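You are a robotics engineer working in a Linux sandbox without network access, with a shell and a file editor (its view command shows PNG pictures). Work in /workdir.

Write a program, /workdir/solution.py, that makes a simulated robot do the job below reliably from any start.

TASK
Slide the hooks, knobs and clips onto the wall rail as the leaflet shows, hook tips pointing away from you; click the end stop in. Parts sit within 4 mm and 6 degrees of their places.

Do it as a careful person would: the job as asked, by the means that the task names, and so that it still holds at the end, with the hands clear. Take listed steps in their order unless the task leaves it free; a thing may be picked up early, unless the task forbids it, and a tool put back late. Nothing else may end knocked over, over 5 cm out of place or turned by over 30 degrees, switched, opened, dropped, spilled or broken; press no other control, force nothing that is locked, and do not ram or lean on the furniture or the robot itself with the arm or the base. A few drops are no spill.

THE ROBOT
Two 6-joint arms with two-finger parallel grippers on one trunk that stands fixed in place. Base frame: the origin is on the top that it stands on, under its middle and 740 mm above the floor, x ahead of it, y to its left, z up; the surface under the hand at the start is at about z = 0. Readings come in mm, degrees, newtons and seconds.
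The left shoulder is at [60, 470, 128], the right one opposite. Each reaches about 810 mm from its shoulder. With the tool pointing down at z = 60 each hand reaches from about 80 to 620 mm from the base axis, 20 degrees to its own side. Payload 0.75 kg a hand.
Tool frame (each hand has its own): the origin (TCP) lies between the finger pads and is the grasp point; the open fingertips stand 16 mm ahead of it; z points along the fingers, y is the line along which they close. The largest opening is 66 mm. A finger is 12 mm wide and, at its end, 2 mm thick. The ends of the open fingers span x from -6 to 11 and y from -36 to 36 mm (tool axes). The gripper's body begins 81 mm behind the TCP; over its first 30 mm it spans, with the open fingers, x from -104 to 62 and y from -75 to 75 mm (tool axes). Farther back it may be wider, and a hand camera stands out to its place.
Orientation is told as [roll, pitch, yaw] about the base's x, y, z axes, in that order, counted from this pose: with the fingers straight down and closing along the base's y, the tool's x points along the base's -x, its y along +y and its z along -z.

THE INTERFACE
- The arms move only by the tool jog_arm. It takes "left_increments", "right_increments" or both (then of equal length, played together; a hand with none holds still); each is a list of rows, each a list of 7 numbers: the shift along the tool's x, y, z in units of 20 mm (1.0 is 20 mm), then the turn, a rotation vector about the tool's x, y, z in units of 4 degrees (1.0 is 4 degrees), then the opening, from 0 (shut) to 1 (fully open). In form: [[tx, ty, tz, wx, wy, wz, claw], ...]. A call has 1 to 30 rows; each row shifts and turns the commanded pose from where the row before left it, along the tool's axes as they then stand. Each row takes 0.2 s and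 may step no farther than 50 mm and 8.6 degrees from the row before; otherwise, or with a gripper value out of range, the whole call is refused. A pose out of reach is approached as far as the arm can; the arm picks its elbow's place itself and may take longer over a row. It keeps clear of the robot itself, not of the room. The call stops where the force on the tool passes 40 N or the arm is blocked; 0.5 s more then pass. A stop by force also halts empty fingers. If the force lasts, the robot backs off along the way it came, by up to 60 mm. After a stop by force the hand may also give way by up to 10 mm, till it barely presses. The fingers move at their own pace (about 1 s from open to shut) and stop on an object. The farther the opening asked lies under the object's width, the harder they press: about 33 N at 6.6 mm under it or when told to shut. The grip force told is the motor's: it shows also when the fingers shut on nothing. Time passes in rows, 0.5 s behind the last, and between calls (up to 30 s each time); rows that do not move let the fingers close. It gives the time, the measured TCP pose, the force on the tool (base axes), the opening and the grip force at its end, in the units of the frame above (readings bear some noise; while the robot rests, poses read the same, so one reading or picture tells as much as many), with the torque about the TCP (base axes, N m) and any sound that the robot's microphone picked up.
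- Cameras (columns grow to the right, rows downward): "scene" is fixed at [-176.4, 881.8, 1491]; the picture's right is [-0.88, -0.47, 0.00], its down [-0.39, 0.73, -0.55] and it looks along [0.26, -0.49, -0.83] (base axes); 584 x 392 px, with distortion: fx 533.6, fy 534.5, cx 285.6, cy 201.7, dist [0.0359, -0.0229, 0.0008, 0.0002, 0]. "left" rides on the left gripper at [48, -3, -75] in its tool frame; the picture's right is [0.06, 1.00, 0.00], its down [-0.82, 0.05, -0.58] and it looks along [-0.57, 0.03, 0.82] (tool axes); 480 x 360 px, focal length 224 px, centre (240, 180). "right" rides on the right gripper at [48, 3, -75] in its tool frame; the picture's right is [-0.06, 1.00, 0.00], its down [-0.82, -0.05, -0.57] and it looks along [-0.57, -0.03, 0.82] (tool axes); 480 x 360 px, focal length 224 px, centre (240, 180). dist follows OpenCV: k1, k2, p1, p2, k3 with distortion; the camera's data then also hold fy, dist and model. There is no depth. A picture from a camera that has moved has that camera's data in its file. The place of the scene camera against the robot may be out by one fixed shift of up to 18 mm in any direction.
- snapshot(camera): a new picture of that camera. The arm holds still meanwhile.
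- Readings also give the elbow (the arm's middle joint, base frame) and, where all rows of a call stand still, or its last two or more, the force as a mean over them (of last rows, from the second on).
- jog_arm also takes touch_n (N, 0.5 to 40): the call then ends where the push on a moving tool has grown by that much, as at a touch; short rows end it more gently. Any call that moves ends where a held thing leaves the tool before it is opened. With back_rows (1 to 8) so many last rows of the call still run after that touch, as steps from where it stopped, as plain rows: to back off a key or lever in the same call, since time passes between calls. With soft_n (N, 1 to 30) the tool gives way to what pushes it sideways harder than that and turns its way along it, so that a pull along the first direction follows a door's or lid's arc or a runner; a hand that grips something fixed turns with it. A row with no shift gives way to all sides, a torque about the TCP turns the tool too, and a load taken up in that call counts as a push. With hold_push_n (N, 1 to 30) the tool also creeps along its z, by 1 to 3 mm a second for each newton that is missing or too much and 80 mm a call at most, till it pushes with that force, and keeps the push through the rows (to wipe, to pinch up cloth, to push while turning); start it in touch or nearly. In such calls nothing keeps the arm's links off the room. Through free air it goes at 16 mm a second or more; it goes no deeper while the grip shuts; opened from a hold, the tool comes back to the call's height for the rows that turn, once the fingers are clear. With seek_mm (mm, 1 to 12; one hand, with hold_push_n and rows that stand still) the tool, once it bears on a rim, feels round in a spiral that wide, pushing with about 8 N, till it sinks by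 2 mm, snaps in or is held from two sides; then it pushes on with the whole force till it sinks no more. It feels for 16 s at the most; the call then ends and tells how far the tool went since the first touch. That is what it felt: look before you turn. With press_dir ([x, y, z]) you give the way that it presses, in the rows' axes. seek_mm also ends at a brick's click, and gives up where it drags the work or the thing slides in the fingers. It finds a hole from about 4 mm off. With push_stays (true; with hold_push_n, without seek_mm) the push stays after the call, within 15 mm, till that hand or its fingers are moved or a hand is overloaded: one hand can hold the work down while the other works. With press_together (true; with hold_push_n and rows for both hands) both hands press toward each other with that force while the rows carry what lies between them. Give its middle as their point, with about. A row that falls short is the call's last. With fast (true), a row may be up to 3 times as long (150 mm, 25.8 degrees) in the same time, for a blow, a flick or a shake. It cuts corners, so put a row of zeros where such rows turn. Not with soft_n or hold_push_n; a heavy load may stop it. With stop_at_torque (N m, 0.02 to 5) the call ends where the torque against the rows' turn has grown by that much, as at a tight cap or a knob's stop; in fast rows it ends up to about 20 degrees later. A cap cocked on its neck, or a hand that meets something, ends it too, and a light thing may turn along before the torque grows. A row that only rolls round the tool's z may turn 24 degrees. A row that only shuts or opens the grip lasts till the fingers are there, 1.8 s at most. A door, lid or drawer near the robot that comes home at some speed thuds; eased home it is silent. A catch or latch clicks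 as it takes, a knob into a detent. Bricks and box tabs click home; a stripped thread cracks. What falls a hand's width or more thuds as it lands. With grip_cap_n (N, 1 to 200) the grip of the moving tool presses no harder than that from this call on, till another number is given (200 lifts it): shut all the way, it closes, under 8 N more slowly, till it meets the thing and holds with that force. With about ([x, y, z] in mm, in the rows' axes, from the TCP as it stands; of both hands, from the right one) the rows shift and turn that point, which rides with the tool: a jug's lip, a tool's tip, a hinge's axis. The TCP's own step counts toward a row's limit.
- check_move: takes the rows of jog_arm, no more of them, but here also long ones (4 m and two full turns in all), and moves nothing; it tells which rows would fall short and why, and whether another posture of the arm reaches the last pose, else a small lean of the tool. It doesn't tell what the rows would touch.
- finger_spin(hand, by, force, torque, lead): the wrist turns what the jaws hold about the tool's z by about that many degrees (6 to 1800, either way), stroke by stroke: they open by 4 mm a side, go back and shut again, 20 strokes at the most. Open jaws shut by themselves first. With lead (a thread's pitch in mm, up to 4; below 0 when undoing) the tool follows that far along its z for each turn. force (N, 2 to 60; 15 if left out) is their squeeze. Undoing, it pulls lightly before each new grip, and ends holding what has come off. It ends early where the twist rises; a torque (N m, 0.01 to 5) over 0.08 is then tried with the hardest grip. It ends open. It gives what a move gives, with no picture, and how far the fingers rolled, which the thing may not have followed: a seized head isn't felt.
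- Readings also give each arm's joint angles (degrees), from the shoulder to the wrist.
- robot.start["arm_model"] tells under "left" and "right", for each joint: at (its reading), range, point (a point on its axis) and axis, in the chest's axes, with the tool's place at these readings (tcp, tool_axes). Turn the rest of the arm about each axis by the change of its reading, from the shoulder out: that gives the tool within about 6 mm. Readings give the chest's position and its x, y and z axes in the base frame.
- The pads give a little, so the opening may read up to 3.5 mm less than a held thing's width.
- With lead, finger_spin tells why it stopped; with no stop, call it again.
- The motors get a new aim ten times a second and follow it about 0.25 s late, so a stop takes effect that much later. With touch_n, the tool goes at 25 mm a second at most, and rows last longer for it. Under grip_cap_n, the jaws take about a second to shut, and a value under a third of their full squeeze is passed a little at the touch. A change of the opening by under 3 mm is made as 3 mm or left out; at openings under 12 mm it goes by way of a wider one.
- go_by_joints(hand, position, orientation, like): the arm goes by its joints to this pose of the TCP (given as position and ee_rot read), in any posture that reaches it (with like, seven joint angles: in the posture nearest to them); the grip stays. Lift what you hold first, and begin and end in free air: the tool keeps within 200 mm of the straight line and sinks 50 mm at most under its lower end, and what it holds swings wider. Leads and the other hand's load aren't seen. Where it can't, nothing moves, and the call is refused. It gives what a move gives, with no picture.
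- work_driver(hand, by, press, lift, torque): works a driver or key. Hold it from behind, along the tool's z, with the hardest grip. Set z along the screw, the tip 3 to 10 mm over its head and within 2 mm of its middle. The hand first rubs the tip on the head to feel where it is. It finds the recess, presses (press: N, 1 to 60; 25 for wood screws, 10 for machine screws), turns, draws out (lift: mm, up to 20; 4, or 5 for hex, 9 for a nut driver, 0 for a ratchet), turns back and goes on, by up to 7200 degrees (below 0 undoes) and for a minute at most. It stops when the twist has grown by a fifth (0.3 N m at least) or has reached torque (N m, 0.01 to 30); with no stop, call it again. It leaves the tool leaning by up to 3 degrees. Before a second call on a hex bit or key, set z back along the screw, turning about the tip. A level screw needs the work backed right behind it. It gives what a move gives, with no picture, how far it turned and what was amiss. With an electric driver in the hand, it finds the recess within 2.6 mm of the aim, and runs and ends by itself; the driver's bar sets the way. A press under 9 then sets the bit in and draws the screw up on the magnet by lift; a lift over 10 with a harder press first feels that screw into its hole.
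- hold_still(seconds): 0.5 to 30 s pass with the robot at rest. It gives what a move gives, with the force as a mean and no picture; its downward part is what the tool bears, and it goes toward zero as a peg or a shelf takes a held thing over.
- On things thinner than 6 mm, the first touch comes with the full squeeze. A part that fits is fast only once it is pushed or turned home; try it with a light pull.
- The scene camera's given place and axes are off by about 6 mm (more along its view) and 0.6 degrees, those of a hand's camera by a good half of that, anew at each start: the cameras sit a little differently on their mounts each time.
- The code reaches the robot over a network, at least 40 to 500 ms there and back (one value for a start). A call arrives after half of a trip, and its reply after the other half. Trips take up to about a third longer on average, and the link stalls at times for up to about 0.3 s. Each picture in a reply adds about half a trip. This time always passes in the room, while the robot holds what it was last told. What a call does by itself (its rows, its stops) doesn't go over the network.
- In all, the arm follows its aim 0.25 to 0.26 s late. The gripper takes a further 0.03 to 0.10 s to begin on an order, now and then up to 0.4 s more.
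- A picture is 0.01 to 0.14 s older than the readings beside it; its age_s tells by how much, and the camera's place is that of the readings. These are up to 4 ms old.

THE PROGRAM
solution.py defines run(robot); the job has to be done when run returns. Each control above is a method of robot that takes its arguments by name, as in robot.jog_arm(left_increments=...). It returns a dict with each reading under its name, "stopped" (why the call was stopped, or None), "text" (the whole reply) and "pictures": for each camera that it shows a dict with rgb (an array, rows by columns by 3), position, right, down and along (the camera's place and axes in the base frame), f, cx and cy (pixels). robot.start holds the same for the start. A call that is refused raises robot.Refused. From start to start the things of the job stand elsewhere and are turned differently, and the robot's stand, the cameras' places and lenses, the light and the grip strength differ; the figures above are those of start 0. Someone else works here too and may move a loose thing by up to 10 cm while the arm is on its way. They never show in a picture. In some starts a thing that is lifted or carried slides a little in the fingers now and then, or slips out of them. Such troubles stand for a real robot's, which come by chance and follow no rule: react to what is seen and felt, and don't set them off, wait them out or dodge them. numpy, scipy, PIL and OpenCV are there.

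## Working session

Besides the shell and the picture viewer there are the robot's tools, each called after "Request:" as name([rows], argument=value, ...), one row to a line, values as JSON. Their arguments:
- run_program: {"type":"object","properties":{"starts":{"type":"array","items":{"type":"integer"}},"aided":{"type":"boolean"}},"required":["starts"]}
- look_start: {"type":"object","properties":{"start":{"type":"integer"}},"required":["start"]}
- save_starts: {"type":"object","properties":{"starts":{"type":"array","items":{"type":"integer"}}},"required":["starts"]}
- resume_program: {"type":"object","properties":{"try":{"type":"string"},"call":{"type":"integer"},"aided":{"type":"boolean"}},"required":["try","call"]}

Start 0 reads:
clock: 0.0
left_position: [368.6, 350.0, 286.7]
left_ee_rot: [0.3, 0.5, 0.0]
left_force: [0.3, -0.7, 0.0]
left_ft_torque: [-0.05, -0.02, 0.01]
left_opening: 66.1
left_finger_force: 0.0
left_joint angles: [21.4, -4.0, 0.0, 83.5, -0.1, 101.1, 21.3]
left_elbow: [96.1, 455.9, 431.1]
right_position: [350.8, -48.7, 230.0]
right_ee_rot: [-0.8, 0.5, 0.1]
right_force: [-0.3, -1.1, 0.0]
right_ft_torque: [0.02, 0.03, -0.03]
right_opening: 66.1
right_finger_force: 0.2
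right_joint angles: [55.4, 38.7, 0.0, 30.9, 0.0, 111.4, 55.2]
right_elbow: [192.9, -276.9, 325.0]
chest position: [-0.1, 0.1, 127.9]
chest axes: [[1.0, 0.0004, 0.0], [-0.0004, 1.0, 0.0], [0.0, 0.0, 1.0]]
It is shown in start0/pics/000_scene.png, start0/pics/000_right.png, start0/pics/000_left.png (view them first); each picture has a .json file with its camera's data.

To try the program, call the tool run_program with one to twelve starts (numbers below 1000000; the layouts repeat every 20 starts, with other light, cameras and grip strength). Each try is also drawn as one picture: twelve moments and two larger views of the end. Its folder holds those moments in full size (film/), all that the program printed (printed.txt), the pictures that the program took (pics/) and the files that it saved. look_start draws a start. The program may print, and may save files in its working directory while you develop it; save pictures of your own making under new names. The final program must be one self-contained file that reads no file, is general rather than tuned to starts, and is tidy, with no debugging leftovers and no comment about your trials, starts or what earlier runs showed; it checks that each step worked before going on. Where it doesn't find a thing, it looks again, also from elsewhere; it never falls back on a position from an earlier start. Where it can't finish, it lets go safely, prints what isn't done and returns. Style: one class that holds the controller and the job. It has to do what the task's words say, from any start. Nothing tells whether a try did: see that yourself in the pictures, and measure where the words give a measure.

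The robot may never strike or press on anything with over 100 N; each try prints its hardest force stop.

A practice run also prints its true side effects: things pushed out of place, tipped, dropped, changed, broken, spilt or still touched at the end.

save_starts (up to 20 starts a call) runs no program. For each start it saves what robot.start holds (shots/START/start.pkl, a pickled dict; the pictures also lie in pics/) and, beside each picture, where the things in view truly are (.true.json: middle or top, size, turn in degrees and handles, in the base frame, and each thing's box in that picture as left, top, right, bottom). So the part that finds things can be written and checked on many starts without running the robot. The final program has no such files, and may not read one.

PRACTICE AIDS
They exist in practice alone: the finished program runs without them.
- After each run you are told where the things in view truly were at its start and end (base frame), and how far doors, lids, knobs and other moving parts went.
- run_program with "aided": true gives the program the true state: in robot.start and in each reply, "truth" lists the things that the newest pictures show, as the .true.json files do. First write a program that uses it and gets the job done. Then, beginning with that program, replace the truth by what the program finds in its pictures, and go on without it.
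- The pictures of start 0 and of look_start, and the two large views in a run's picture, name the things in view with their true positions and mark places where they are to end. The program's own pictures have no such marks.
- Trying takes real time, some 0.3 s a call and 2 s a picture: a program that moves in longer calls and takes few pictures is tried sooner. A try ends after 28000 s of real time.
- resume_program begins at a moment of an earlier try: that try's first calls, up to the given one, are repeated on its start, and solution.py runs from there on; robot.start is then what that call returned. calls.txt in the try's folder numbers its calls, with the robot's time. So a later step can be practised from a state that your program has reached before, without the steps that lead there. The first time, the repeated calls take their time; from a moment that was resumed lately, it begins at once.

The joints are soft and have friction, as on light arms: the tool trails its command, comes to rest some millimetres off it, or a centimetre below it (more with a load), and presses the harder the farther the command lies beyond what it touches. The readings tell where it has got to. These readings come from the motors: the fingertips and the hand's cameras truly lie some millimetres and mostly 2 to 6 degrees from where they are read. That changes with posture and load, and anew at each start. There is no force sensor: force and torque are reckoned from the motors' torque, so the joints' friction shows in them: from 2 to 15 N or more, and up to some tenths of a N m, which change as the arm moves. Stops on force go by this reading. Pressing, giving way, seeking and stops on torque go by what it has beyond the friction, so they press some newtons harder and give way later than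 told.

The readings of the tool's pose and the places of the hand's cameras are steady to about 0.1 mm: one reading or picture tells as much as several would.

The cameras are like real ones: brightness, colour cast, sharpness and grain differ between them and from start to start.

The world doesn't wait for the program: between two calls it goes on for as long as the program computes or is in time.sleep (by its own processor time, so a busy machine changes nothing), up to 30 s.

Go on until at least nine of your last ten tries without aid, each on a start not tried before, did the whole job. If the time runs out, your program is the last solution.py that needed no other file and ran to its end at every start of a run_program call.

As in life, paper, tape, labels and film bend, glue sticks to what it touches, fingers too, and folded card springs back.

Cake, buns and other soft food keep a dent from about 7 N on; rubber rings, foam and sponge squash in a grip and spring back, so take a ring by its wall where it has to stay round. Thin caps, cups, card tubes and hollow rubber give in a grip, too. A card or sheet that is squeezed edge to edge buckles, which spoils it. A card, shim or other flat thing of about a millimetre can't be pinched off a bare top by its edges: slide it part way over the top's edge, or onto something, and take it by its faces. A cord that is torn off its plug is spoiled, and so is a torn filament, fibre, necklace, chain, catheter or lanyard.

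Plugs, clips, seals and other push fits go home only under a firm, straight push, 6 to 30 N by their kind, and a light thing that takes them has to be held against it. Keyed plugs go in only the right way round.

```bash
cd /workdir; ls -laR . | head -50; cat start0/pics/*.json
```

```text
.:
total 16
drwxr-xr-x  4 agent agent 4096 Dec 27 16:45 .
drwxr-xr-x 22 root  root  4096 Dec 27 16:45 ..
drwxr-xr-x  2 agent agent 4096 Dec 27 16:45 pics
drwxr-xr-x  3 agent agent 4096 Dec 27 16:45 start0

./pics:
total 8
drwxr-xr-x 2 agent agent 4096 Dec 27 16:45 .
drwxr-xr-x 4 agent agent 4096 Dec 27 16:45 ..

./start0:
total 12
drwxr-xr-x 3 agent agent 4096 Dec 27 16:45 .
drwxr-xr-x 4 agent agent 4096 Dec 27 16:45 ..
drwxr-xr-x 2 agent agent 4096 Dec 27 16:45 pics

./start0/pics:
total 856
drwxr-xr-x 2 agent agent   4096 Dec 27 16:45 .
drwxr-xr-x 3 agent agent   4096 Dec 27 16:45 ..
-rw-r--r-- 1 agent agent    194 Jan  1  1970 000_left.json
-rw-r--r-- 1 agent agent 215743 Jan  1  1970 000_left.png
-rw-r--r-- 1 agent agent    196 Jan  1  1970 000_right.json
-rw-r--r-- 1 agent agent 265816 Jan  1  1970 000_right.png
-rw-r--r-- 1 agent agent    276 Jan  1  1970 000_scene.json
-rw-r--r-- 1 agent agent 370556 Jan  1  1970 000_scene.png
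{"position": [321.4, 345.8, 361.9], "right": [-0.0589, 0.9982, 0.0057], "down": [0.8211, 0.0452, 0.569], "along": [0.5677, 0.0383, -0.8223], "f": 224.2, "cx": 240.0, "cy": 180.0, "age_s": 0.025}{"position": [303.7, -45.0, 305.3], "right": [0.0583, 0.9982, -0.014], "down": [0.8213, -0.0401, 0.5691], "along": [0.5676, -0.0448, -0.8221], "f": 224.2, "cx": 240.0, "cy": 180.0, "age_s": 0.023}{"position": [-176.4, 881.8, 1491.0], "right": [-0.8813, -0.4725, 0.0], "down": [-0.3933, 0.7336, -0.5542], "along": [0.2618, -0.4885, -0.8324], "f": 533.6, "cx": 285.6, "cy": 201.7, "fy": 534.5, "dist": [0.0359, -0.0229, 0.0008, 0.0002, 0], "model": "radial", "age_s": 0.028}
```

View /workdir/start0/pics/000_scene.png

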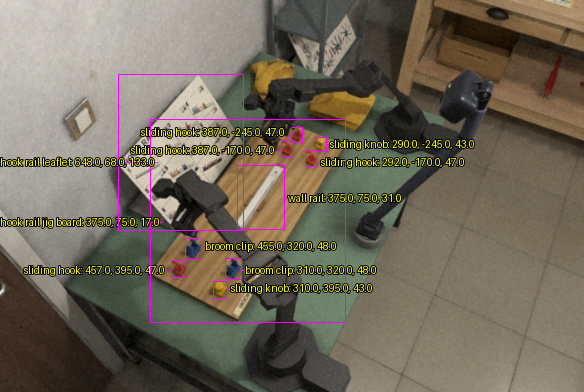

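View /workdir/start0/pics/000_right.png

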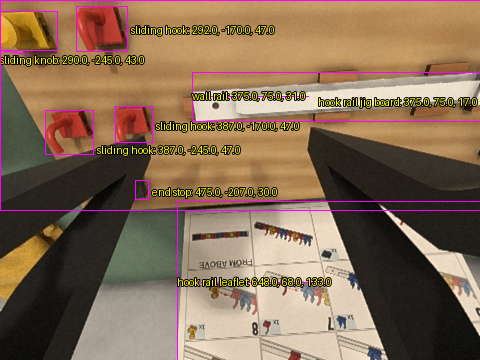

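View /workdir/start0/pics/000_left.png

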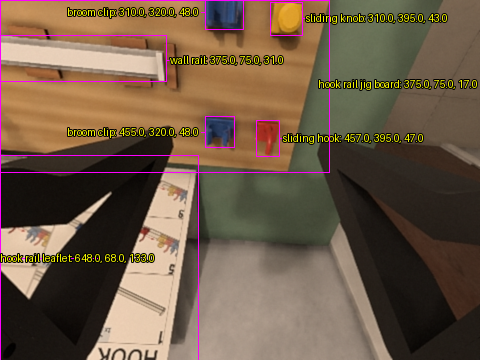

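Request:
save_starts(starts=[0,1,2,3,4,5,6,7,8,9,10,11,12,13,14,15,16,17,18,19])

```text
shots/0: start.pkl, pics/000_scene.true.json, pics/000_right.true.json, pics/000_left.true.json
shots/1: start.pkl, pics/000_scene.true.json, pics/000_right.true.json, pics/000_left.true.json
shots/2: start.pkl, pics/000_scene.true.json, pics/000_right.true.json, pics/000_left.true.json
shots/3: start.pkl, pics/000_scene.true.json, pics/000_right.true.json, pics/000_left.true.json
shots/4: start.pkl, pics/000_scene.true.json, pics/000_right.true.json, pics/000_left.true.json
shots/5: start.pkl, pics/000_scene.true.json, pics/000_right.true.json, pics/000_left.true.json
shots/6: start.pkl, pics/000_scene.true.json, pics/000_right.true.json, pics/000_left.true.json
shots/7: start.pkl, pics/000_scene.true.json, pics/000_right.true.json, pics/000_left.true.json
shots/8: start.pkl, pics/000_scene.true.json, pics/000_right.true.json, pics/000_left.true.json
shots/9: start.pkl, pics/000_scene.true.json, pics/000_right.true.json, pics/000_left.true.json
shots/10: start.pkl, pics/000_scene.true.json, pics/000_right.true.json, pics/000_left.true.json
shots/11: start.pkl, pics/000_scene.true.json, pics/000_right.true.json, pics/000_left.true.json
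shots/12: start.pkl, pics/000_scene.true.json, pics/000_right.true.json, pics/000_left.true.json
shots/13: start.pkl, pics/000_scene.true.json, pics/000_right.true.json, pics/000_left.true.json
shots/14: start.pkl, pics/000_scene.true.json, pics/000_right.true.json, pics/000_left.true.json
shots/15: start.pkl, pics/000_scene.true.json, pics/000_right.true.json, pics/000_left.true.json
shots/16: start.pkl, pics/000_scene.true.json, pics/000_right.true.json, pics/000_left.true.json
shots/17: start.pkl, pics/000_scene.true.json, pics/000_right.true.json, pics/000_left.true.json
shots/18: start.pkl, pics/000_scene.true.json, pics/000_right.true.json, pics/000_left.true.json
shots/19: start.pkl, pics/000_scene.true.json, pics/000_right.true.json, pics/000_left.true.json
```

```bash
cd /workdir; nproc; free -g; python3 -c "import sys,cv2,scipy,numpy,PIL;print(sys.version,cv2.__version__,scipy.__version__,numpy.__version__,PIL.__version__)"; pip list 2>/dev/null | head -60
```

```text
2
               total        used        free      shared  buff/cache   available
Mem:               3           0           3           0           0           3
Swap:              0           0           0
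3.13.15 (main, Aug  5 2026, 12:25:43) [GCC 15.3.0] 4.12.0 1.16.1 2.3.5 12.3.0
```

```bash
cd /workdir; ls shots/0 shots/0/pics; cat shots/0/pics/000_scene.true.json; echo; cat shots/0/pics/000_right.true.json; python3 -c "
import pickle
s=pickle.load(open('shots/0/start.pkl','rb'))
for k,v in s.items():
    if k=='pictures':
        for c,p in v.items(): print(c,{a:(b.shape if hasattr(b,'shape') else b) for a,b in p.items()})
    else: print(k,':',v)
"
```

```text
shots/0:
pics
start.pkl

shots/0/pics:
000_left.json
000_left.png
000_left.true.json
000_right.json
000_right.png
000_right.true.json
000_scene.json
000_scene.png
000_scene.true.json
{"time_s": 0.0, "things": [{"name": "broom clip", "centre": [455.0, 320.0, 48.0], "size": [44.0, 30.0, 54.0], "yaw": -90.0, "tilt": 0, "foot_top_z": [21.0, 75.0], "box": [185, 238, 201, 259]}, {"name": "sliding hook", "centre": [292.0, -170.0, 47.0], "size": [32.0, 34.0, 53.0], "yaw": -90.0, "tilt": 0, "foot_top_z": [21.0, 74.0], "box": [305, 150, 317, 166]}, {"name": "sliding knob", "centre": [310.0, 395.0, 43.0], "size": [32.0, 30.0, 44.0], "yaw": -90.0, "tilt": 0, "foot_top_z": [21.0, 65.0], "box": [213, 281, 227, 298]}, {"name": "sliding hook", "centre": [387.0, -245.0, 47.0], "size": [32.0, 34.0, 53.0], "yaw": -90.0, "tilt": 0, "foot_top_z": [21.0, 74.0], "box": [291, 127, 302, 142]}, {"name": "broom clip", "centre": [310.0, 320.0, 48.0], "size": [44.0, 30.0, 54.0], "yaw": -90.0, "tilt": 0, "foot_top_z": [21.0, 75.0], "box": [225, 258, 241, 279]}, {"name": "sliding hook", "centre": [387.0, -170.0, 47.0], "size": [32.0, 34.0, 53.0], "yaw": -90.0, "tilt": 0, "foot_top_z": [21.0, 74.0], "box": [281, 140, 293, 156]}, {"name": "sliding knob", "centre": [290.0, -245.0, 43.0], "size": [32.0, 30.0, 44.0], "yaw": -90.0, "tilt": 0, "foot_top_z":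 [21.0, 65.0], "box": [315, 137, 326, 151]}, {"name": "sliding hook", "centre": [457.0, 395.0, 47.0], "size": [32.0, 34.0, 53.0], "yaw": -90.0, "tilt": 0, "foot_top_z": [21.0, 74.0], "box": [171, 260, 187, 277]}, {"name": "end stop", "centre": [475.0, -207.0, 30.0], "size": [48.0, 40.0, 19.0], "yaw": -90.0, "tilt": 0, "foot_top_z": [21.0, 40.0]}, {"name": "wall rail", "centre": [375.0, 75.0, 31.0], "size": [340.0, 34.0, 19.0], "yaw": -90.0, "tilt": 0, "foot_top_z": [21.0, 40.0], "box": [237, 165, 284, 229]}, {"name": "hook rail jig board", "centre": [375.0, 75.0, 17.0], "size": [740.0, 310.0, 33.0], "yaw": -90.0, "tilt": 0, "foot_top_z": [0.0, 33.0], "box": [150, 119, 345, 322]}, {"name": "hook rail leaflet", "centre": [648.0, 68.0, 133.0], "size": [420.0, 193.0, 265.0], "yaw": -90.0, "tilt": 0, "foot_top_z": [0.0, 265.0], "box": [118, 74, 243, 230]}]}
{"time_s": 0.0, "things": [{"name": "broom clip", "centre": [455.0, 320.0, 48.0], "size": [44.0, 30.0, 54.0], "yaw": -90.0, "tilt": 0, "foot_top_z": [21.0, 75.0]}, {"name": "sliding hook", "centre": [292.0, -170.0, 47.0], "size": [32.0, 34.0, 53.0], "yaw": -90.0, "tilt": 0, "foot_top_z": [21.0, 74.0], "box": [76, 6, 127, 51]}, {"name": "sliding knob", "centre": [310.0, 395.0, 43.0], "size": [32.0, 30.0, 44.0], "yaw": -90.0, "tilt": 0, "foot_top_z": [21.0, 65.0]}, {"name": "sliding hook", "centre": [387.0, -245.0, 47.0], "size": [32.0, 34.0, 53.0], "yaw": -90.0, "tilt": 0, "foot_top_z": [21.0, 74.0], "box": [45, 110, 93, 154]}, {"name": "broom clip", "centre": [310.0, 320.0, 48.0], "size": [44.0, 30.0, 54.0], "yaw": -90.0, "tilt": 0, "foot_top_z": [21.0, 75.0]}, {"name": "sliding hook", "centre": [387.0, -170.0, 47.0], "size": [32.0, 34.0, 53.0], "yaw": -90.0, "tilt": 0, "foot_top_z": [21.0, 74.0], "box": [115, 106, 152, 142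]}, {"name": "sliding knob", "centre": [290.0, -245.0, 43.0], "size": [32.0, 30.0, 44.0], "yaw": -90.0, "tilt": 0, "foot_top_z": [21.0, 65.0], "box": [0, 11, 57, 50]}, {"name": "sliding hook", "centre": [457.0, 395.0, 47.0], "size": [32.0, 34.0, 53.0], "yaw": -90.0, "tilt": 0, "foot_top_z": [21.0, 74.0]}, {"name": "end stop", "centre": [475.0, -207.0, 30.0], "size": [48.0, 40.0, 19.0], "yaw": -90.0, "tilt": 0, "foot_top_z": [21.0, 40.0], "box": [135, 180, 148, 199]}, {"name": "wall rail", "centre": [375.0, 75.0, 31.0], "size": [340.0, 34.0, 19.0], "yaw": -90.0, "tilt": 0, "foot_top_z": [21.0, 40.0], "box": [192, 72, 480, 121]}, {"name": "hook rail jig board", "centre": [375.0, 75.0, 17.0], "size": [740.0, 310.0, 33.0], "yaw": -90.0, "tilt": 0, "foot_top_z": [0.0, 33.0], "box": [0, 0, 480, 210]}, {"name": "hook rail leaflet", "centre": [648.0, 68.0, 133.0], "size": [420.0, 193.0, 265.0], "yaw": -90.0, "tilt": 0, "foot_top_z": [0.0, 265.0], "box": [177, 201, 480, 360]}]}stopped : None
text : clock: 0.0
left_position: [368.6, 350.0, 286.7]
left_ee_rot: [0.3, 0.5, 0.0]
left_force: [0.3, -0.7, 0.0]
left_ft_torque: [-0.05, -0.02, 0.01]
left_opening: 66.1
left_finger_force: 0.0
left_joint angles: [21.4, -4.0, 0.0, 83.5, -0.1, 101.1, 21.3]
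left_elbow: [96.1, 455.9, 431.1]
right_position: [350.8, -48.7, 230.0]
right_ee_rot: [-0.8, 0.5, 0.1]
right_force: [-0.3, -1.1, 0.0]
right_ft_torque: [0.02, 0.03, -0.03]
right_opening: 66.1
right_finger_force: 0.2
right_joint angles: [55.4, 38.7, 0.0, 30.9, 0.0, 111.4, 55.2]
right_elbow: [192.9, -276.9, 325.0]
chest position: [-0.1, 0.1, 127.9]
chest axes: [[1.0, 0.0004, 0.0], [-0.0004, 1.0, 0.0], [0.0, 0.0, 1.0]]
clock : 0.0
left_position : [368.6, 350.0, 286.7]
left_ee_rot : [0.3, 0.5, 0.0]
left_force : [0.3, -0.7, 0.0]
left_ft_torque : [-0.05, -0.02, 0.01]
left_opening : 66.1
left_finger_force : 0.0
left_joint angles : [21.4, -4.0, 0.0, 83.5, -0.1, 101.1, 21.3]
left_elbow : [96.1, 455.9, 431.1]
right_position : [350.8, -48.7, 230.0]
right_ee_rot : [-0.8, 0.5, 0.1]
right_force : [-0.3, -1.1, 0.0]
right_ft_torque : [0.02, 0.03, -0.03]
right_opening : 66.1
right_finger_force : 0.2
right_joint angles : [55.4, 38.7, 0.0, 30.9, 0.0, 111.4, 55.2]
right_elbow : [192.9, -276.9, 325.0]
chest position : [-0.1, 0.1, 127.9]
chest axes : [[1.0, 0.0004, 0.0], [-0.0004, 1.0, 0.0], [0.0, 0.0, 1.0]]
scene {'position': (3,), 'right': (3,), 'down': (3,), 'along': (3,), 'f': 533.6, 'cx': 285.6, 'cy': 201.7, 'fy': 534.5, 'dist': (5,), 'model': 'radial', 'age_s': 0.028, 'rgb': (392, 584, 3)}
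right {'position': (3,), 'right': (3,), 'down': (3,), 'along': (3,), 'f': 224.2, 'cx': 240.0, 'cy': 180.0, 'age_s': 0.023, 'rgb': (360, 480, 3)}
left {'position': (3,), 'right': (3,), 'down': (3,), 'along': (3,), 'f': 224.2, 'cx': 240.0, 'cy': 180.0, 'age_s': 0.025, 'rgb': (360, 480, 3)}
arm_model : {'left': {'at': [21.35, -4.02, 0.0, 83.5, -0.08, 101.12, 21.26], 'range': [[-175.0, 175.0], [-104.0, 70.0], [0.0, 0.0], [2.0, 178.0], [-175.0, 175.0], [-105.0, 126.0], [-175.0, 175.0]], 'point': [[60.0, 470.0, -48.0], [60.0, 470.0, 0.0], [60.0, 470.0, 0.0], [95.7, 456.0, 303.5], [278.9, 384.4, 340.0], [370.5, 348.6, 358.3], [369.5, 349.2, 253.5]], 'axis': [[0.0, 0.0, -1.0], [0.3641, 0.9314, 0.0], [0.0, 0.0, 0.0], [0.3641, 0.9314, 0.0], [-0.9157, 0.3579, -0.1826], [0.3638, 0.9315, 0.0015], [0.0091, -0.0051, 0.9999]], 'slides': [False, False, False, False, False, False, False], 'tcp': [368.7, 349.7, 158.5], 'tool_axes': [[-1.0, 0.0004, 0.0083], [0.0004, 1.0, 0.0051], [-0.0083, 0.0051, -1.0]]}, 'right': {'at': [55.36, 38.66, 0.0, 30.9, 0.0, 111.4, 55.2], 'range': [[-175.0, 175.0], [-104.0, 70.0], [0.0, 0.0], [2.0, 178.0], [-175.0, 175.0], [-105.0, 126.0], [-175.0, 175.0]], 'point': [[60.0, -470.0, -48.0], [60.0, -470.0, 0.0], [60.0, -470.0, 0.0], [193.0, -277.6, 197.1], [299.5, -123.4, 266.9], [352.8, -46.3, 301.8], [351.8, -47.7, 197.1]], 'axis': [[0.0, 0.0, 1.0], [-0.8227, 0.5684, 0.0], [0.0, 0.0, 0.0], [-0.8227, 0.5684, 0.0], [0.5327, 0.7709, 0.3492], [-0.8227, 0.5685, -0.0001], [-0.0096, -0.0139, -0.9999]], 'slides': [False, False, False, False, False, False, False], 'tcp': [350.9, -49.1, 102.1], 'tool_axes': [[-1.0, -0.0019, 0.0088], [-0.002, 0.9999, -0.0139], [-0.0088, -0.0139, -0.9999]]}}
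```

```bash
cd /workdir; python3 -c "
import cv2,numpy as np
for g in range(2):
    ims=[cv2.imread(f'shots/{i}/pics/000_scene.png') for i in range(g*10,g*10+10)]
    print([i.shape for i in ims])
    ims=[cv2.resize(i,(584,392)) for i in ims]+[np.zeros((392,584,3),np.uint8)]*2
    cv2.imwrite(f'm{g}.png',np.vstack([np.hstack(ims[r*3:r*3+3]) for r in range(4)]))
"
```

```text
[(392, 584, 3), (392, 584, 3), (392, 584, 3), (392, 584, 3), (392, 584, 3), (392, 584, 3), (392, 584, 3), (392, 584, 3), (392, 584, 3), (392, 584, 3)]
[(392, 584, 3), (392, 584, 3), (392, 584, 3), (392, 584, 3), (392, 584, 3), (392, 584, 3), (392, 584, 3), (392, 584, 3), (392, 584, 3), (392, 584, 3)]
```

View /workdir/m0.png

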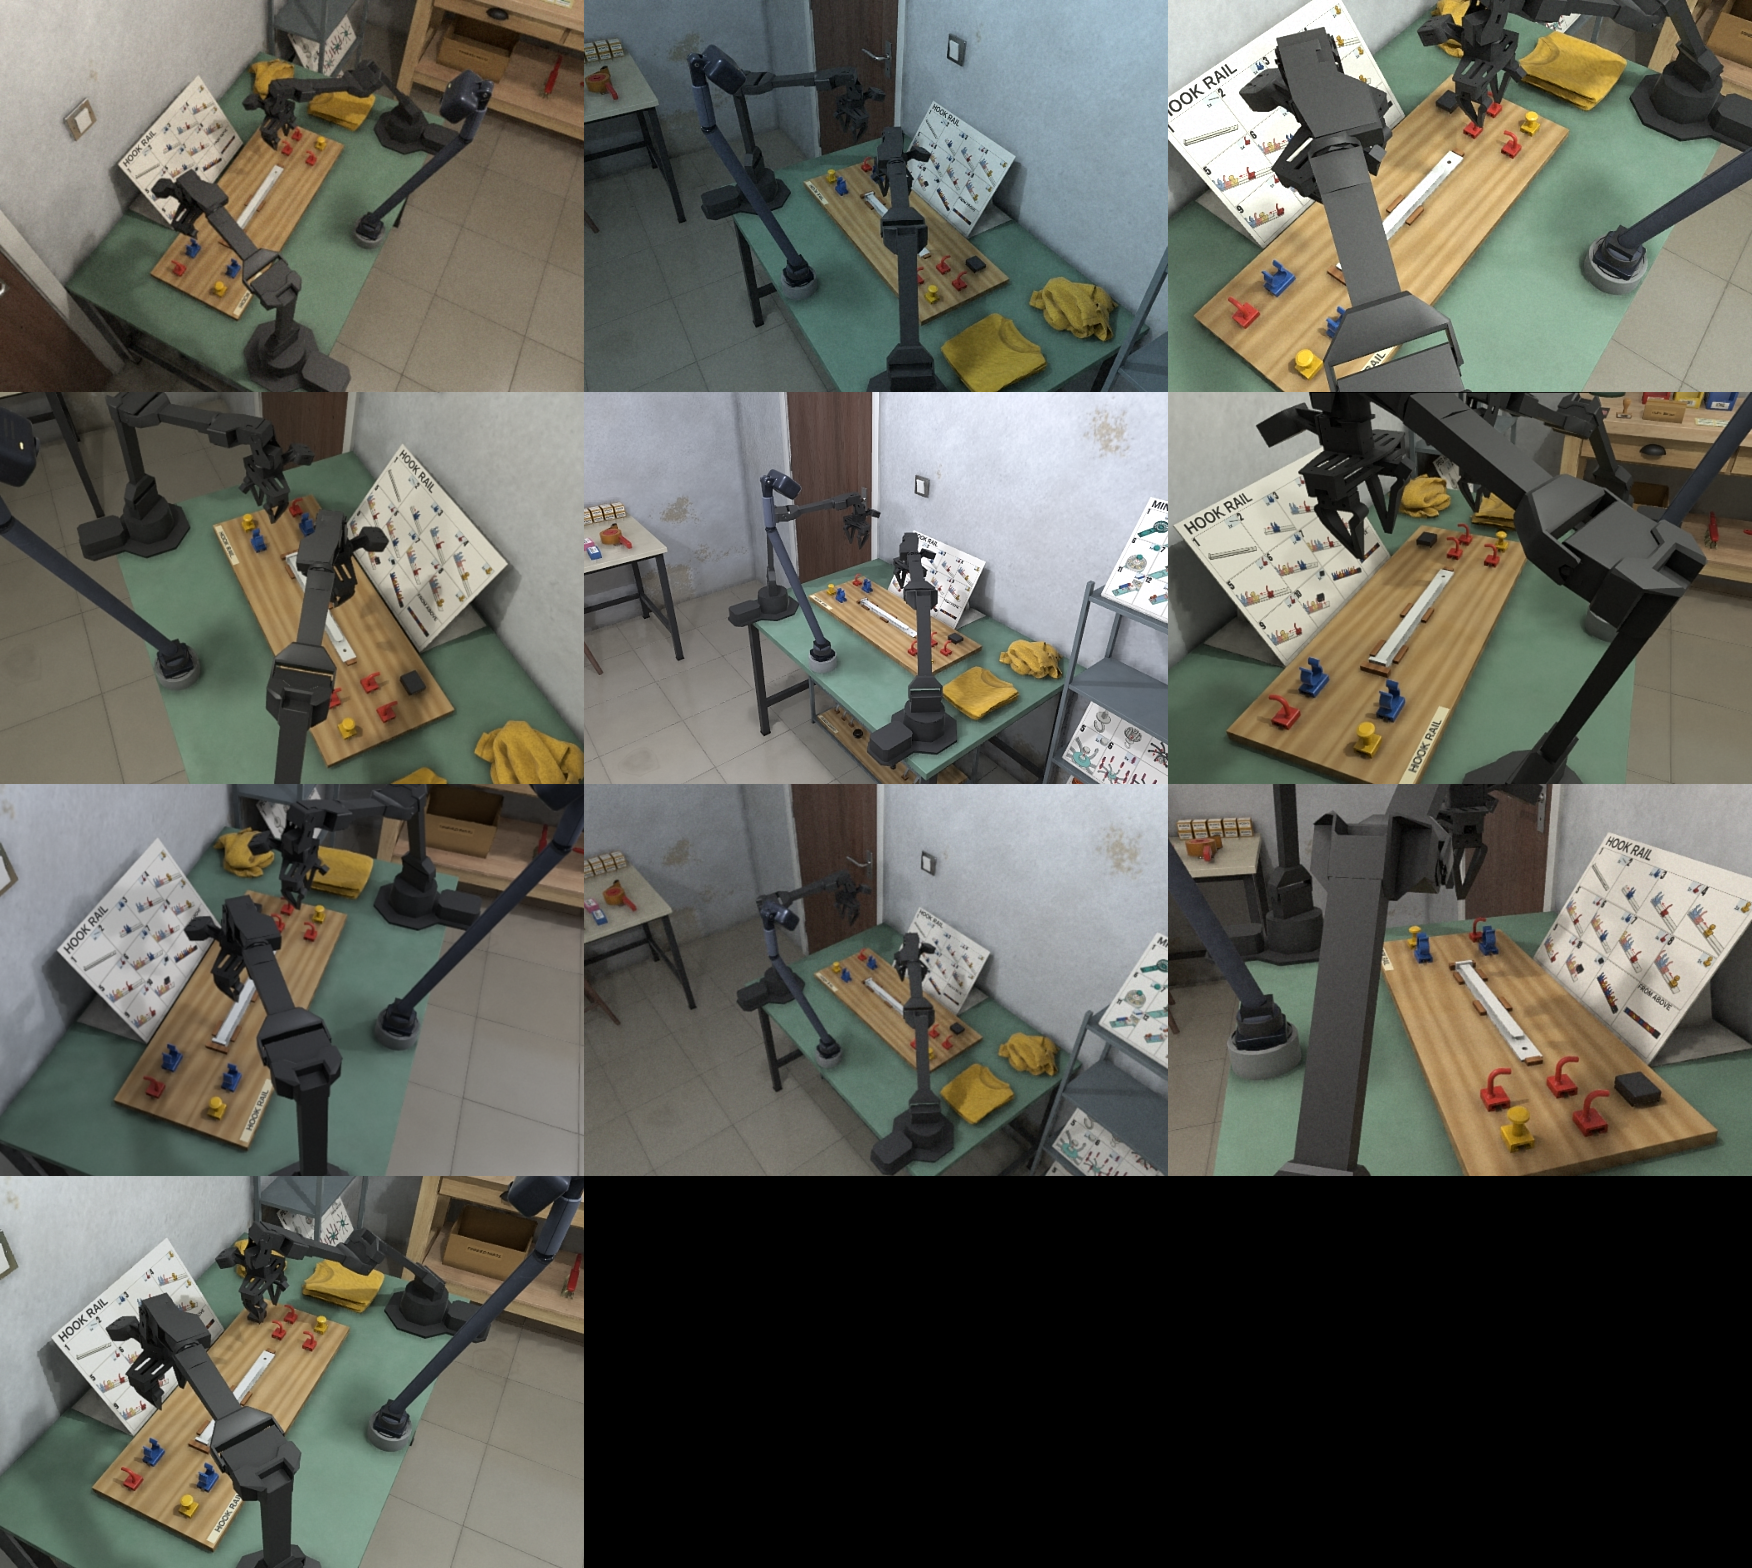

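```bash
cd /workdir; python3 -c "
import json,pickle
for i in range(20):
    t=json.load(open(f'shots/{i}/pics/000_scene.true.json'))['things']
    s=pickle.load(open(f'shots/{i}/start.pkl','rb'))
    print(i,s['left_position'],s['right_position'],s['pictures']['scene']['position'], s['chest position'])
    print('   ',' | '.join(f\"{x['name'].split()[-1]} {int(x['centre'][0])},{int(x['centre'][1])},{int(x['centre'][2])} y{x['yaw']:.0f}\"+(str([int(v) for v in x['size']]) if 'rail' in x['name'] else '') for x in sorted(t,key=lambda x:(x['name'],x['centre'][1]))))
"
```

```text
0 [368.6, 350.0, 286.7] [350.8, -48.7, 230.0] [-176.4  881.8 1491. ] [-0.1, 0.1, 127.9]
    clip 455,320,48 y-90 | clip 310,320,48 y-90 | stop 475,-207,30 y-90 | board 375,75,17 y-90[740, 310, 33] | leaflet 648,68,133 y-90[420, 193, 265] | hook 387,-245,47 y-90 | hook 292,-170,47 y-90 | hook 387,-170,47 y-90 | hook 457,395,47 y-90 | knob 290,-245,43 y-90 | knob 310,395,43 y-90 | rail 375,75,31 y-90[340, 34, 19]
1 [322.4, 268.1, 276.2] [288.7, -25.3, 230.7] [ -372.4 -1015.1  1149.3] [-0.1, -0.0, 128.1]
    clip 455,320,48 y-90 | clip 310,320,48 y-90 | stop 475,-207,30 y-90 | board 375,75,17 y-90[740, 310, 33] | leaflet 641,128,133 y-90[420, 193, 265] | hook 387,-245,47 y-90 | hook 292,-170,47 y-90 | hook 387,-170,47 y-90 | hook 457,395,47 y-90 | knob 290,-245,43 y-90 | knob 310,395,43 y-90 | rail 375,75,31 y-90[340, 34, 19]
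2 [299.9, 292.0, 333.8] [291.0, -4.6, 234.3] [-42.1 543.1 849.8] [-0.1, 0.1, 127.9]
    clip 455,370,48 y-90 | clip 310,370,48 y-90 | stop 475,-157,30 y-90 | board 375,125,17 y-90[740, 310, 33] | leaflet 640,125,133 y-90[420, 193, 265] | hook 387,-195,47 y-90 | hook 292,-120,47 y-90 | hook 387,-120,47 y-90 | hook 457,445,47 y-90 | knob 290,-195,43 y-90 | knob 310,445,43 y-90 | rail 375,125,31 y-90[340, 34, 19]
3 [307.9, 175.8, 255.5] [344.9, -79.8, 230.8] [  -6.3 -648.  1136.6] [-0.0, 0.1, 128.0]
    clip 455,270,48 y-90 | clip 310,270,48 y-90 | stop 475,-257,30 y-90 | board 375,25,17 y-90[740, 310, 33] | leaflet 640,25,133 y-90[420, 193, 265] | hook 387,-295,47 y-90 | hook 292,-220,47 y-90 | hook 387,-220,47 y-90 | hook 457,345,47 y-90 | knob 290,-295,43 y-90 | knob 310,345,43 y-90 | rail 375,25,31 y-90[340, 34, 19]
4 [401.4, 328.9, 265.8] [347.5, -69.0, 231.4] [ -858.2 -1364.6  1188. ] [0.1, 0.0, 127.8]
    clip 455,320,48 y-90 | clip 310,320,48 y-90 | stop 475,-207,30 y-90 | board 375,75,17 y-90[740, 310, 33] | leaflet 640,75,133 y-90[420, 193, 265] | hook 387,-245,47 y-90 | hook 292,-170,47 y-90 | hook 387,-170,47 y-90 | hook 457,395,47 y-90 | knob 290,-245,43 y-90 | knob 310,395,43 y-90 | rail 375,75,31 y-90[340, 34, 19]
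5 [300.3, 386.4, 352.0] [289.7, -12.3, 230.6] [ 34.1 802.2 625.9] [-0.0, 0.1, 128.1]
    clip 455,370,48 y-90 | clip 310,370,48 y-90 | stop 475,-157,30 y-90 | board 375,125,17 y-90[740, 310, 33] | leaflet 640,125,133 y-90[420, 193, 265] | hook 387,-195,47 y-90 | hook 292,-120,47 y-90 | hook 387,-120,47 y-90 | hook 457,445,47 y-90 | knob 290,-195,43 y-90 | knob 310,445,43 y-90 | rail 375,125,31 y-90[340, 34, 19]
6 [313.9, 164.3, 232.8] [276.9, -86.9, 275.4] [  -5.5  797.8 1056.3] [0.0, -0.1, 128.1]
    clip 455,270,48 y-90 | clip 310,270,48 y-90 | stop 475,-257,30 y-90 | board 375,25,17 y-90[740, 310, 33] | leaflet 640,25,133 y-90[420, 193, 265] | hook 387,-295,47 y-90 | hook 292,-220,47 y-90 | hook 387,-220,47 y-90 | hook 457,345,47 y-90 | knob 290,-295,43 y-90 | knob 310,345,43 y-90 | rail 375,25,31 y-90[340, 34, 19]
7 [366.8, 374.1, 287.8] [352.1, -43.0, 230.1] [ -687.2 -1188.4  1548.6] [0.1, 0.1, 128.0]
    clip 455,320,48 y-90 | clip 310,320,48 y-90 | stop 475,-207,30 y-90 | board 375,75,17 y-90[740, 310, 33] | leaflet 640,75,133 y-90[420, 193, 265] | hook 387,-245,47 y-90 | hook 292,-170,47 y-90 | hook 387,-170,47 y-90 | hook 457,395,47 y-90 | knob 290,-245,43 y-90 | knob 310,395,43 y-90 | rail 375,75,31 y-90[340, 34, 19]
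8 [309.6, 172.9, 232.9] [285.8, -49.4, 270.3] [  92.6 -745.7  467.1] [-0.0, 0.0, 128.0]
    clip 455,270,48 y-90 | clip 310,270,48 y-90 | stop 475,-257,30 y-90 | board 375,25,17 y-90[740, 310, 33] | leaflet 640,25,133 y-90[420, 193, 265] | hook 387,-295,47 y-90 | hook 292,-220,47 y-90 | hook 387,-220,47 y-90 | hook 457,345,47 y-90 | knob 290,-295,43 y-90 | knob 310,345,43 y-90 | rail 375,25,31 y-90[340, 34, 19]
9 [373.1, 305.6, 279.1] [352.7, -37.7, 230.3] [-106.   796.6 1060.3] [-0.1, 0.0, 128.0]
    clip 455,320,48 y-90 | clip 310,320,48 y-90 | stop 475,-207,30 y-90 | board 375,75,17 y-90[740, 310, 33] | leaflet 640,75,133 y-90[420, 193, 265] | hook 387,-245,47 y-90 | hook 292,-170,47 y-90 | hook 387,-170,47 y-90 | hook 457,395,47 y-90 | knob 290,-245,43 y-90 | knob 310,395,43 y-90 | rail 375,75,31 y-90[340, 34, 19]
10 [358.2, 217.3, 233.8] [338.7, -103.4, 231.2] [ 147.3 -517.2  826.4] [0.0, -0.2, 128.0]
    clip 455,270,48 y-90 | clip 310,270,48 y-90 | stop 475,-257,30 y-90 | board 375,25,17 y-90[740, 310, 33] | leaflet 640,25,133 y-90[420, 193, 265] | hook 387,-295,47 y-90 | hook 292,-220,47 y-90 | hook 387,-220,47 y-90 | hook 457,345,47 y-90 | knob 290,-295,43 y-90 | knob 310,345,43 y-90 | rail 375,25,31 y-90[340, 34, 19]
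11 [341.8, 242.2, 233.6] [349.4, -60.6, 231.3] [ 18.7 504.2 870.4] [0.0, 0.0, 127.9]
    clip 455,320,48 y-90 | clip 310,320,48 y-90 | stop 475,-207,30 y-90 | board 375,75,17 y-90[740, 310, 33] | leaflet 640,75,133 y-90[420, 193, 265] | hook 387,-245,47 y-90 | hook 292,-170,47 y-90 | hook 387,-170,47 y-90 | hook 457,395,47 y-90 | knob 290,-245,43 y-90 | knob 310,395,43 y-90 | rail 375,75,31 y-90[340, 34, 19]
12 [323.1, 266.3, 293.7] [290.0, -11.4, 231.9] [ -376.5 -1120.9  1008.3] [0.2, 0.0, 128.0]
    clip 455,320,48 y-90 | clip 310,320,48 y-90 | stop 475,-207,30 y-90 | board 375,75,17 y-90[740, 310, 33] | leaflet 640,75,133 y-90[420, 193, 265] | hook 387,-245,47 y-90 | hook 292,-170,47 y-90 | hook 387,-170,47 y-90 | hook 457,395,47 y-90 | knob 290,-245,43 y-90 | knob 310,395,43 y-90 | rail 375,75,31 y-90[340, 34, 19]
13 [276.8, 221.7, 314.1] [351.2, -46.8, 231.2] [-110.5  868.5  992.1] [0.1, -0.0, 127.8]
    clip 455,320,48 y-90 | clip 310,320,48 y-90 | stop 475,-207,30 y-90 | board 375,75,17 y-90[740, 310, 33] | leaflet 640,75,133 y-90[420, 193, 265] | hook 387,-245,47 y-90 | hook 292,-170,47 y-90 | hook 387,-170,47 y-90 | hook 457,395,47 y-90 | knob 290,-245,43 y-90 | knob 310,395,43 y-90 | rail 375,75,31 y-90[340, 34, 19]
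14 [390.2, 331.4, 255.3] [347.0, -71.4, 231.0] [ -836.4 -1351.   1231.9] [0.0, -0.0, 127.9]
    clip 455,320,48 y-90 | clip 310,320,48 y-90 | stop 475,-207,30 y-90 | t-shirt 315,-472,31 y-89 | t-shirt 325,-468,10 y-91 | board 375,75,17 y-90[740, 310, 33] | leaflet 640,75,133 y-90[420, 193, 265] | hook 387,-245,47 y-90 | hook 292,-170,47 y-90 | hook 387,-170,47 y-90 | hook 457,395,47 y-90 | knob 290,-245,43 y-90 | knob 310,395,43 y-90 | rail 375,75,31 y-90[340, 34, 19]
15 [292.1, 200.8, 288.1] [352.0, -40.5, 229.8] [ -418.4 -1620.2  1195.5] [-0.1, -0.0, 128.0]
    clip 455,320,48 y-90 | clip 310,320,48 y-90 | stop 475,-207,30 y-90 | board 375,75,17 y-90[740, 310, 33] | leaflet 640,75,133 y-90[420, 193, 265] | hook 387,-245,47 y-90 | hook 292,-170,47 y-90 | hook 387,-170,47 y-90 | hook 457,395,47 y-90 | knob 290,-245,43 y-90 | knob 310,395,43 y-90 | rail 375,75,31 y-90[340, 34, 19]
16 [306.7, 285.0, 334.1] [349.8, -57.5, 230.3] [ -176.  -1001.2  1274.3] [-0.2, 0.0, 127.9]
    clip 455,320,48 y-90 | clip 310,320,48 y-90 | stop 475,-207,30 y-90 | board 375,75,17 y-90[740, 310, 33] | leaflet 640,75,133 y-90[420, 193, 265] | hook 387,-245,47 y-90 | hook 292,-170,47 y-90 | hook 387,-170,47 y-90 | hook 457,395,47 y-90 | knob 290,-245,43 y-90 | knob 310,395,43 y-90 | rail 375,75,31 y-90[340, 34, 19]
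17 [395.4, 343.9, 273.1] [347.4, -69.6, 252.0] [-203.7  774.5 1027.5] [-0.1, -0.0, 127.9]
    clip 455,320,48 y-90 | clip 310,320,48 y-90 | stop 475,-207,30 y-90 | board 375,75,17 y-90[740, 310, 33] | leaflet 640,75,133 y-90[420, 193, 265] | hook 387,-245,47 y-90 | hook 292,-170,47 y-90 | hook 387,-170,47 y-90 | hook 457,395,47 y-90 | knob 290,-245,43 y-90 | knob 310,395,43 y-90 | rail 375,75,31 y-90[340, 34, 19]
18 [337.0, 249.1, 233.6] [288.1, -37.9, 258.3] [ 129.8 -216.9  972.8] [0.1, 0.1, 128.1]
    clip 455,320,48 y-90 | clip 310,320,48 y-90 | stop 475,-207,30 y-90 | board 375,75,17 y-90[740, 310, 33] | leaflet 640,75,133 y-90[420, 193, 265] | hook 387,-245,47 y-90 | hook 292,-170,47 y-90 | hook 387,-170,47 y-90 | hook 457,395,47 y-90 | knob 290,-245,43 y-90 | knob 310,395,43 y-90 | rail 375,75,31 y-90[340, 34, 19]
19 [287.3, 208.0, 307.7] [349.8, -55.9, 230.7] [151.  745.  687.6] [0.1, 0.0, 128.0]
    clip 455,320,48 y-90 | clip 310,320,48 y-90 | stop 475,-207,30 y-90 | board 375,75,17 y-90[740, 310, 33] | leaflet 640,75,133 y-90[420, 193, 265] | hook 387,-245,47 y-90 | hook 292,-170,47 y-90 | hook 387,-170,47 y-90 | hook 457,395,47 y-90 | knob 290,-245,43 y-90 | knob 310,395,43 y-90 | rail 375,75,31 y-90[340, 34, 19]
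```

```bash
cd /workdir; python3 -c "
import cv2,numpy as np
im=cv2.imread('shots/8/pics/000_scene.png')
cv2.imwrite('z.png',cv2.resize(im[30:392,190:584],None,fx=4,fy=4,interpolation=cv2.INTER_CUBIC))
ims=[cv2.rotate(cv2.imread(f'shots/{i}/pics/000_{c}.png'),cv2.ROTATE_180) for i in (2,3,6,8,10,11) for c in ('left','right')]
cv2.imwrite('m1.png',np.vstack([np.hstack(ims[r*4:r*4+4]) for r in range(3)]))
"
```

```text
(no output)
```

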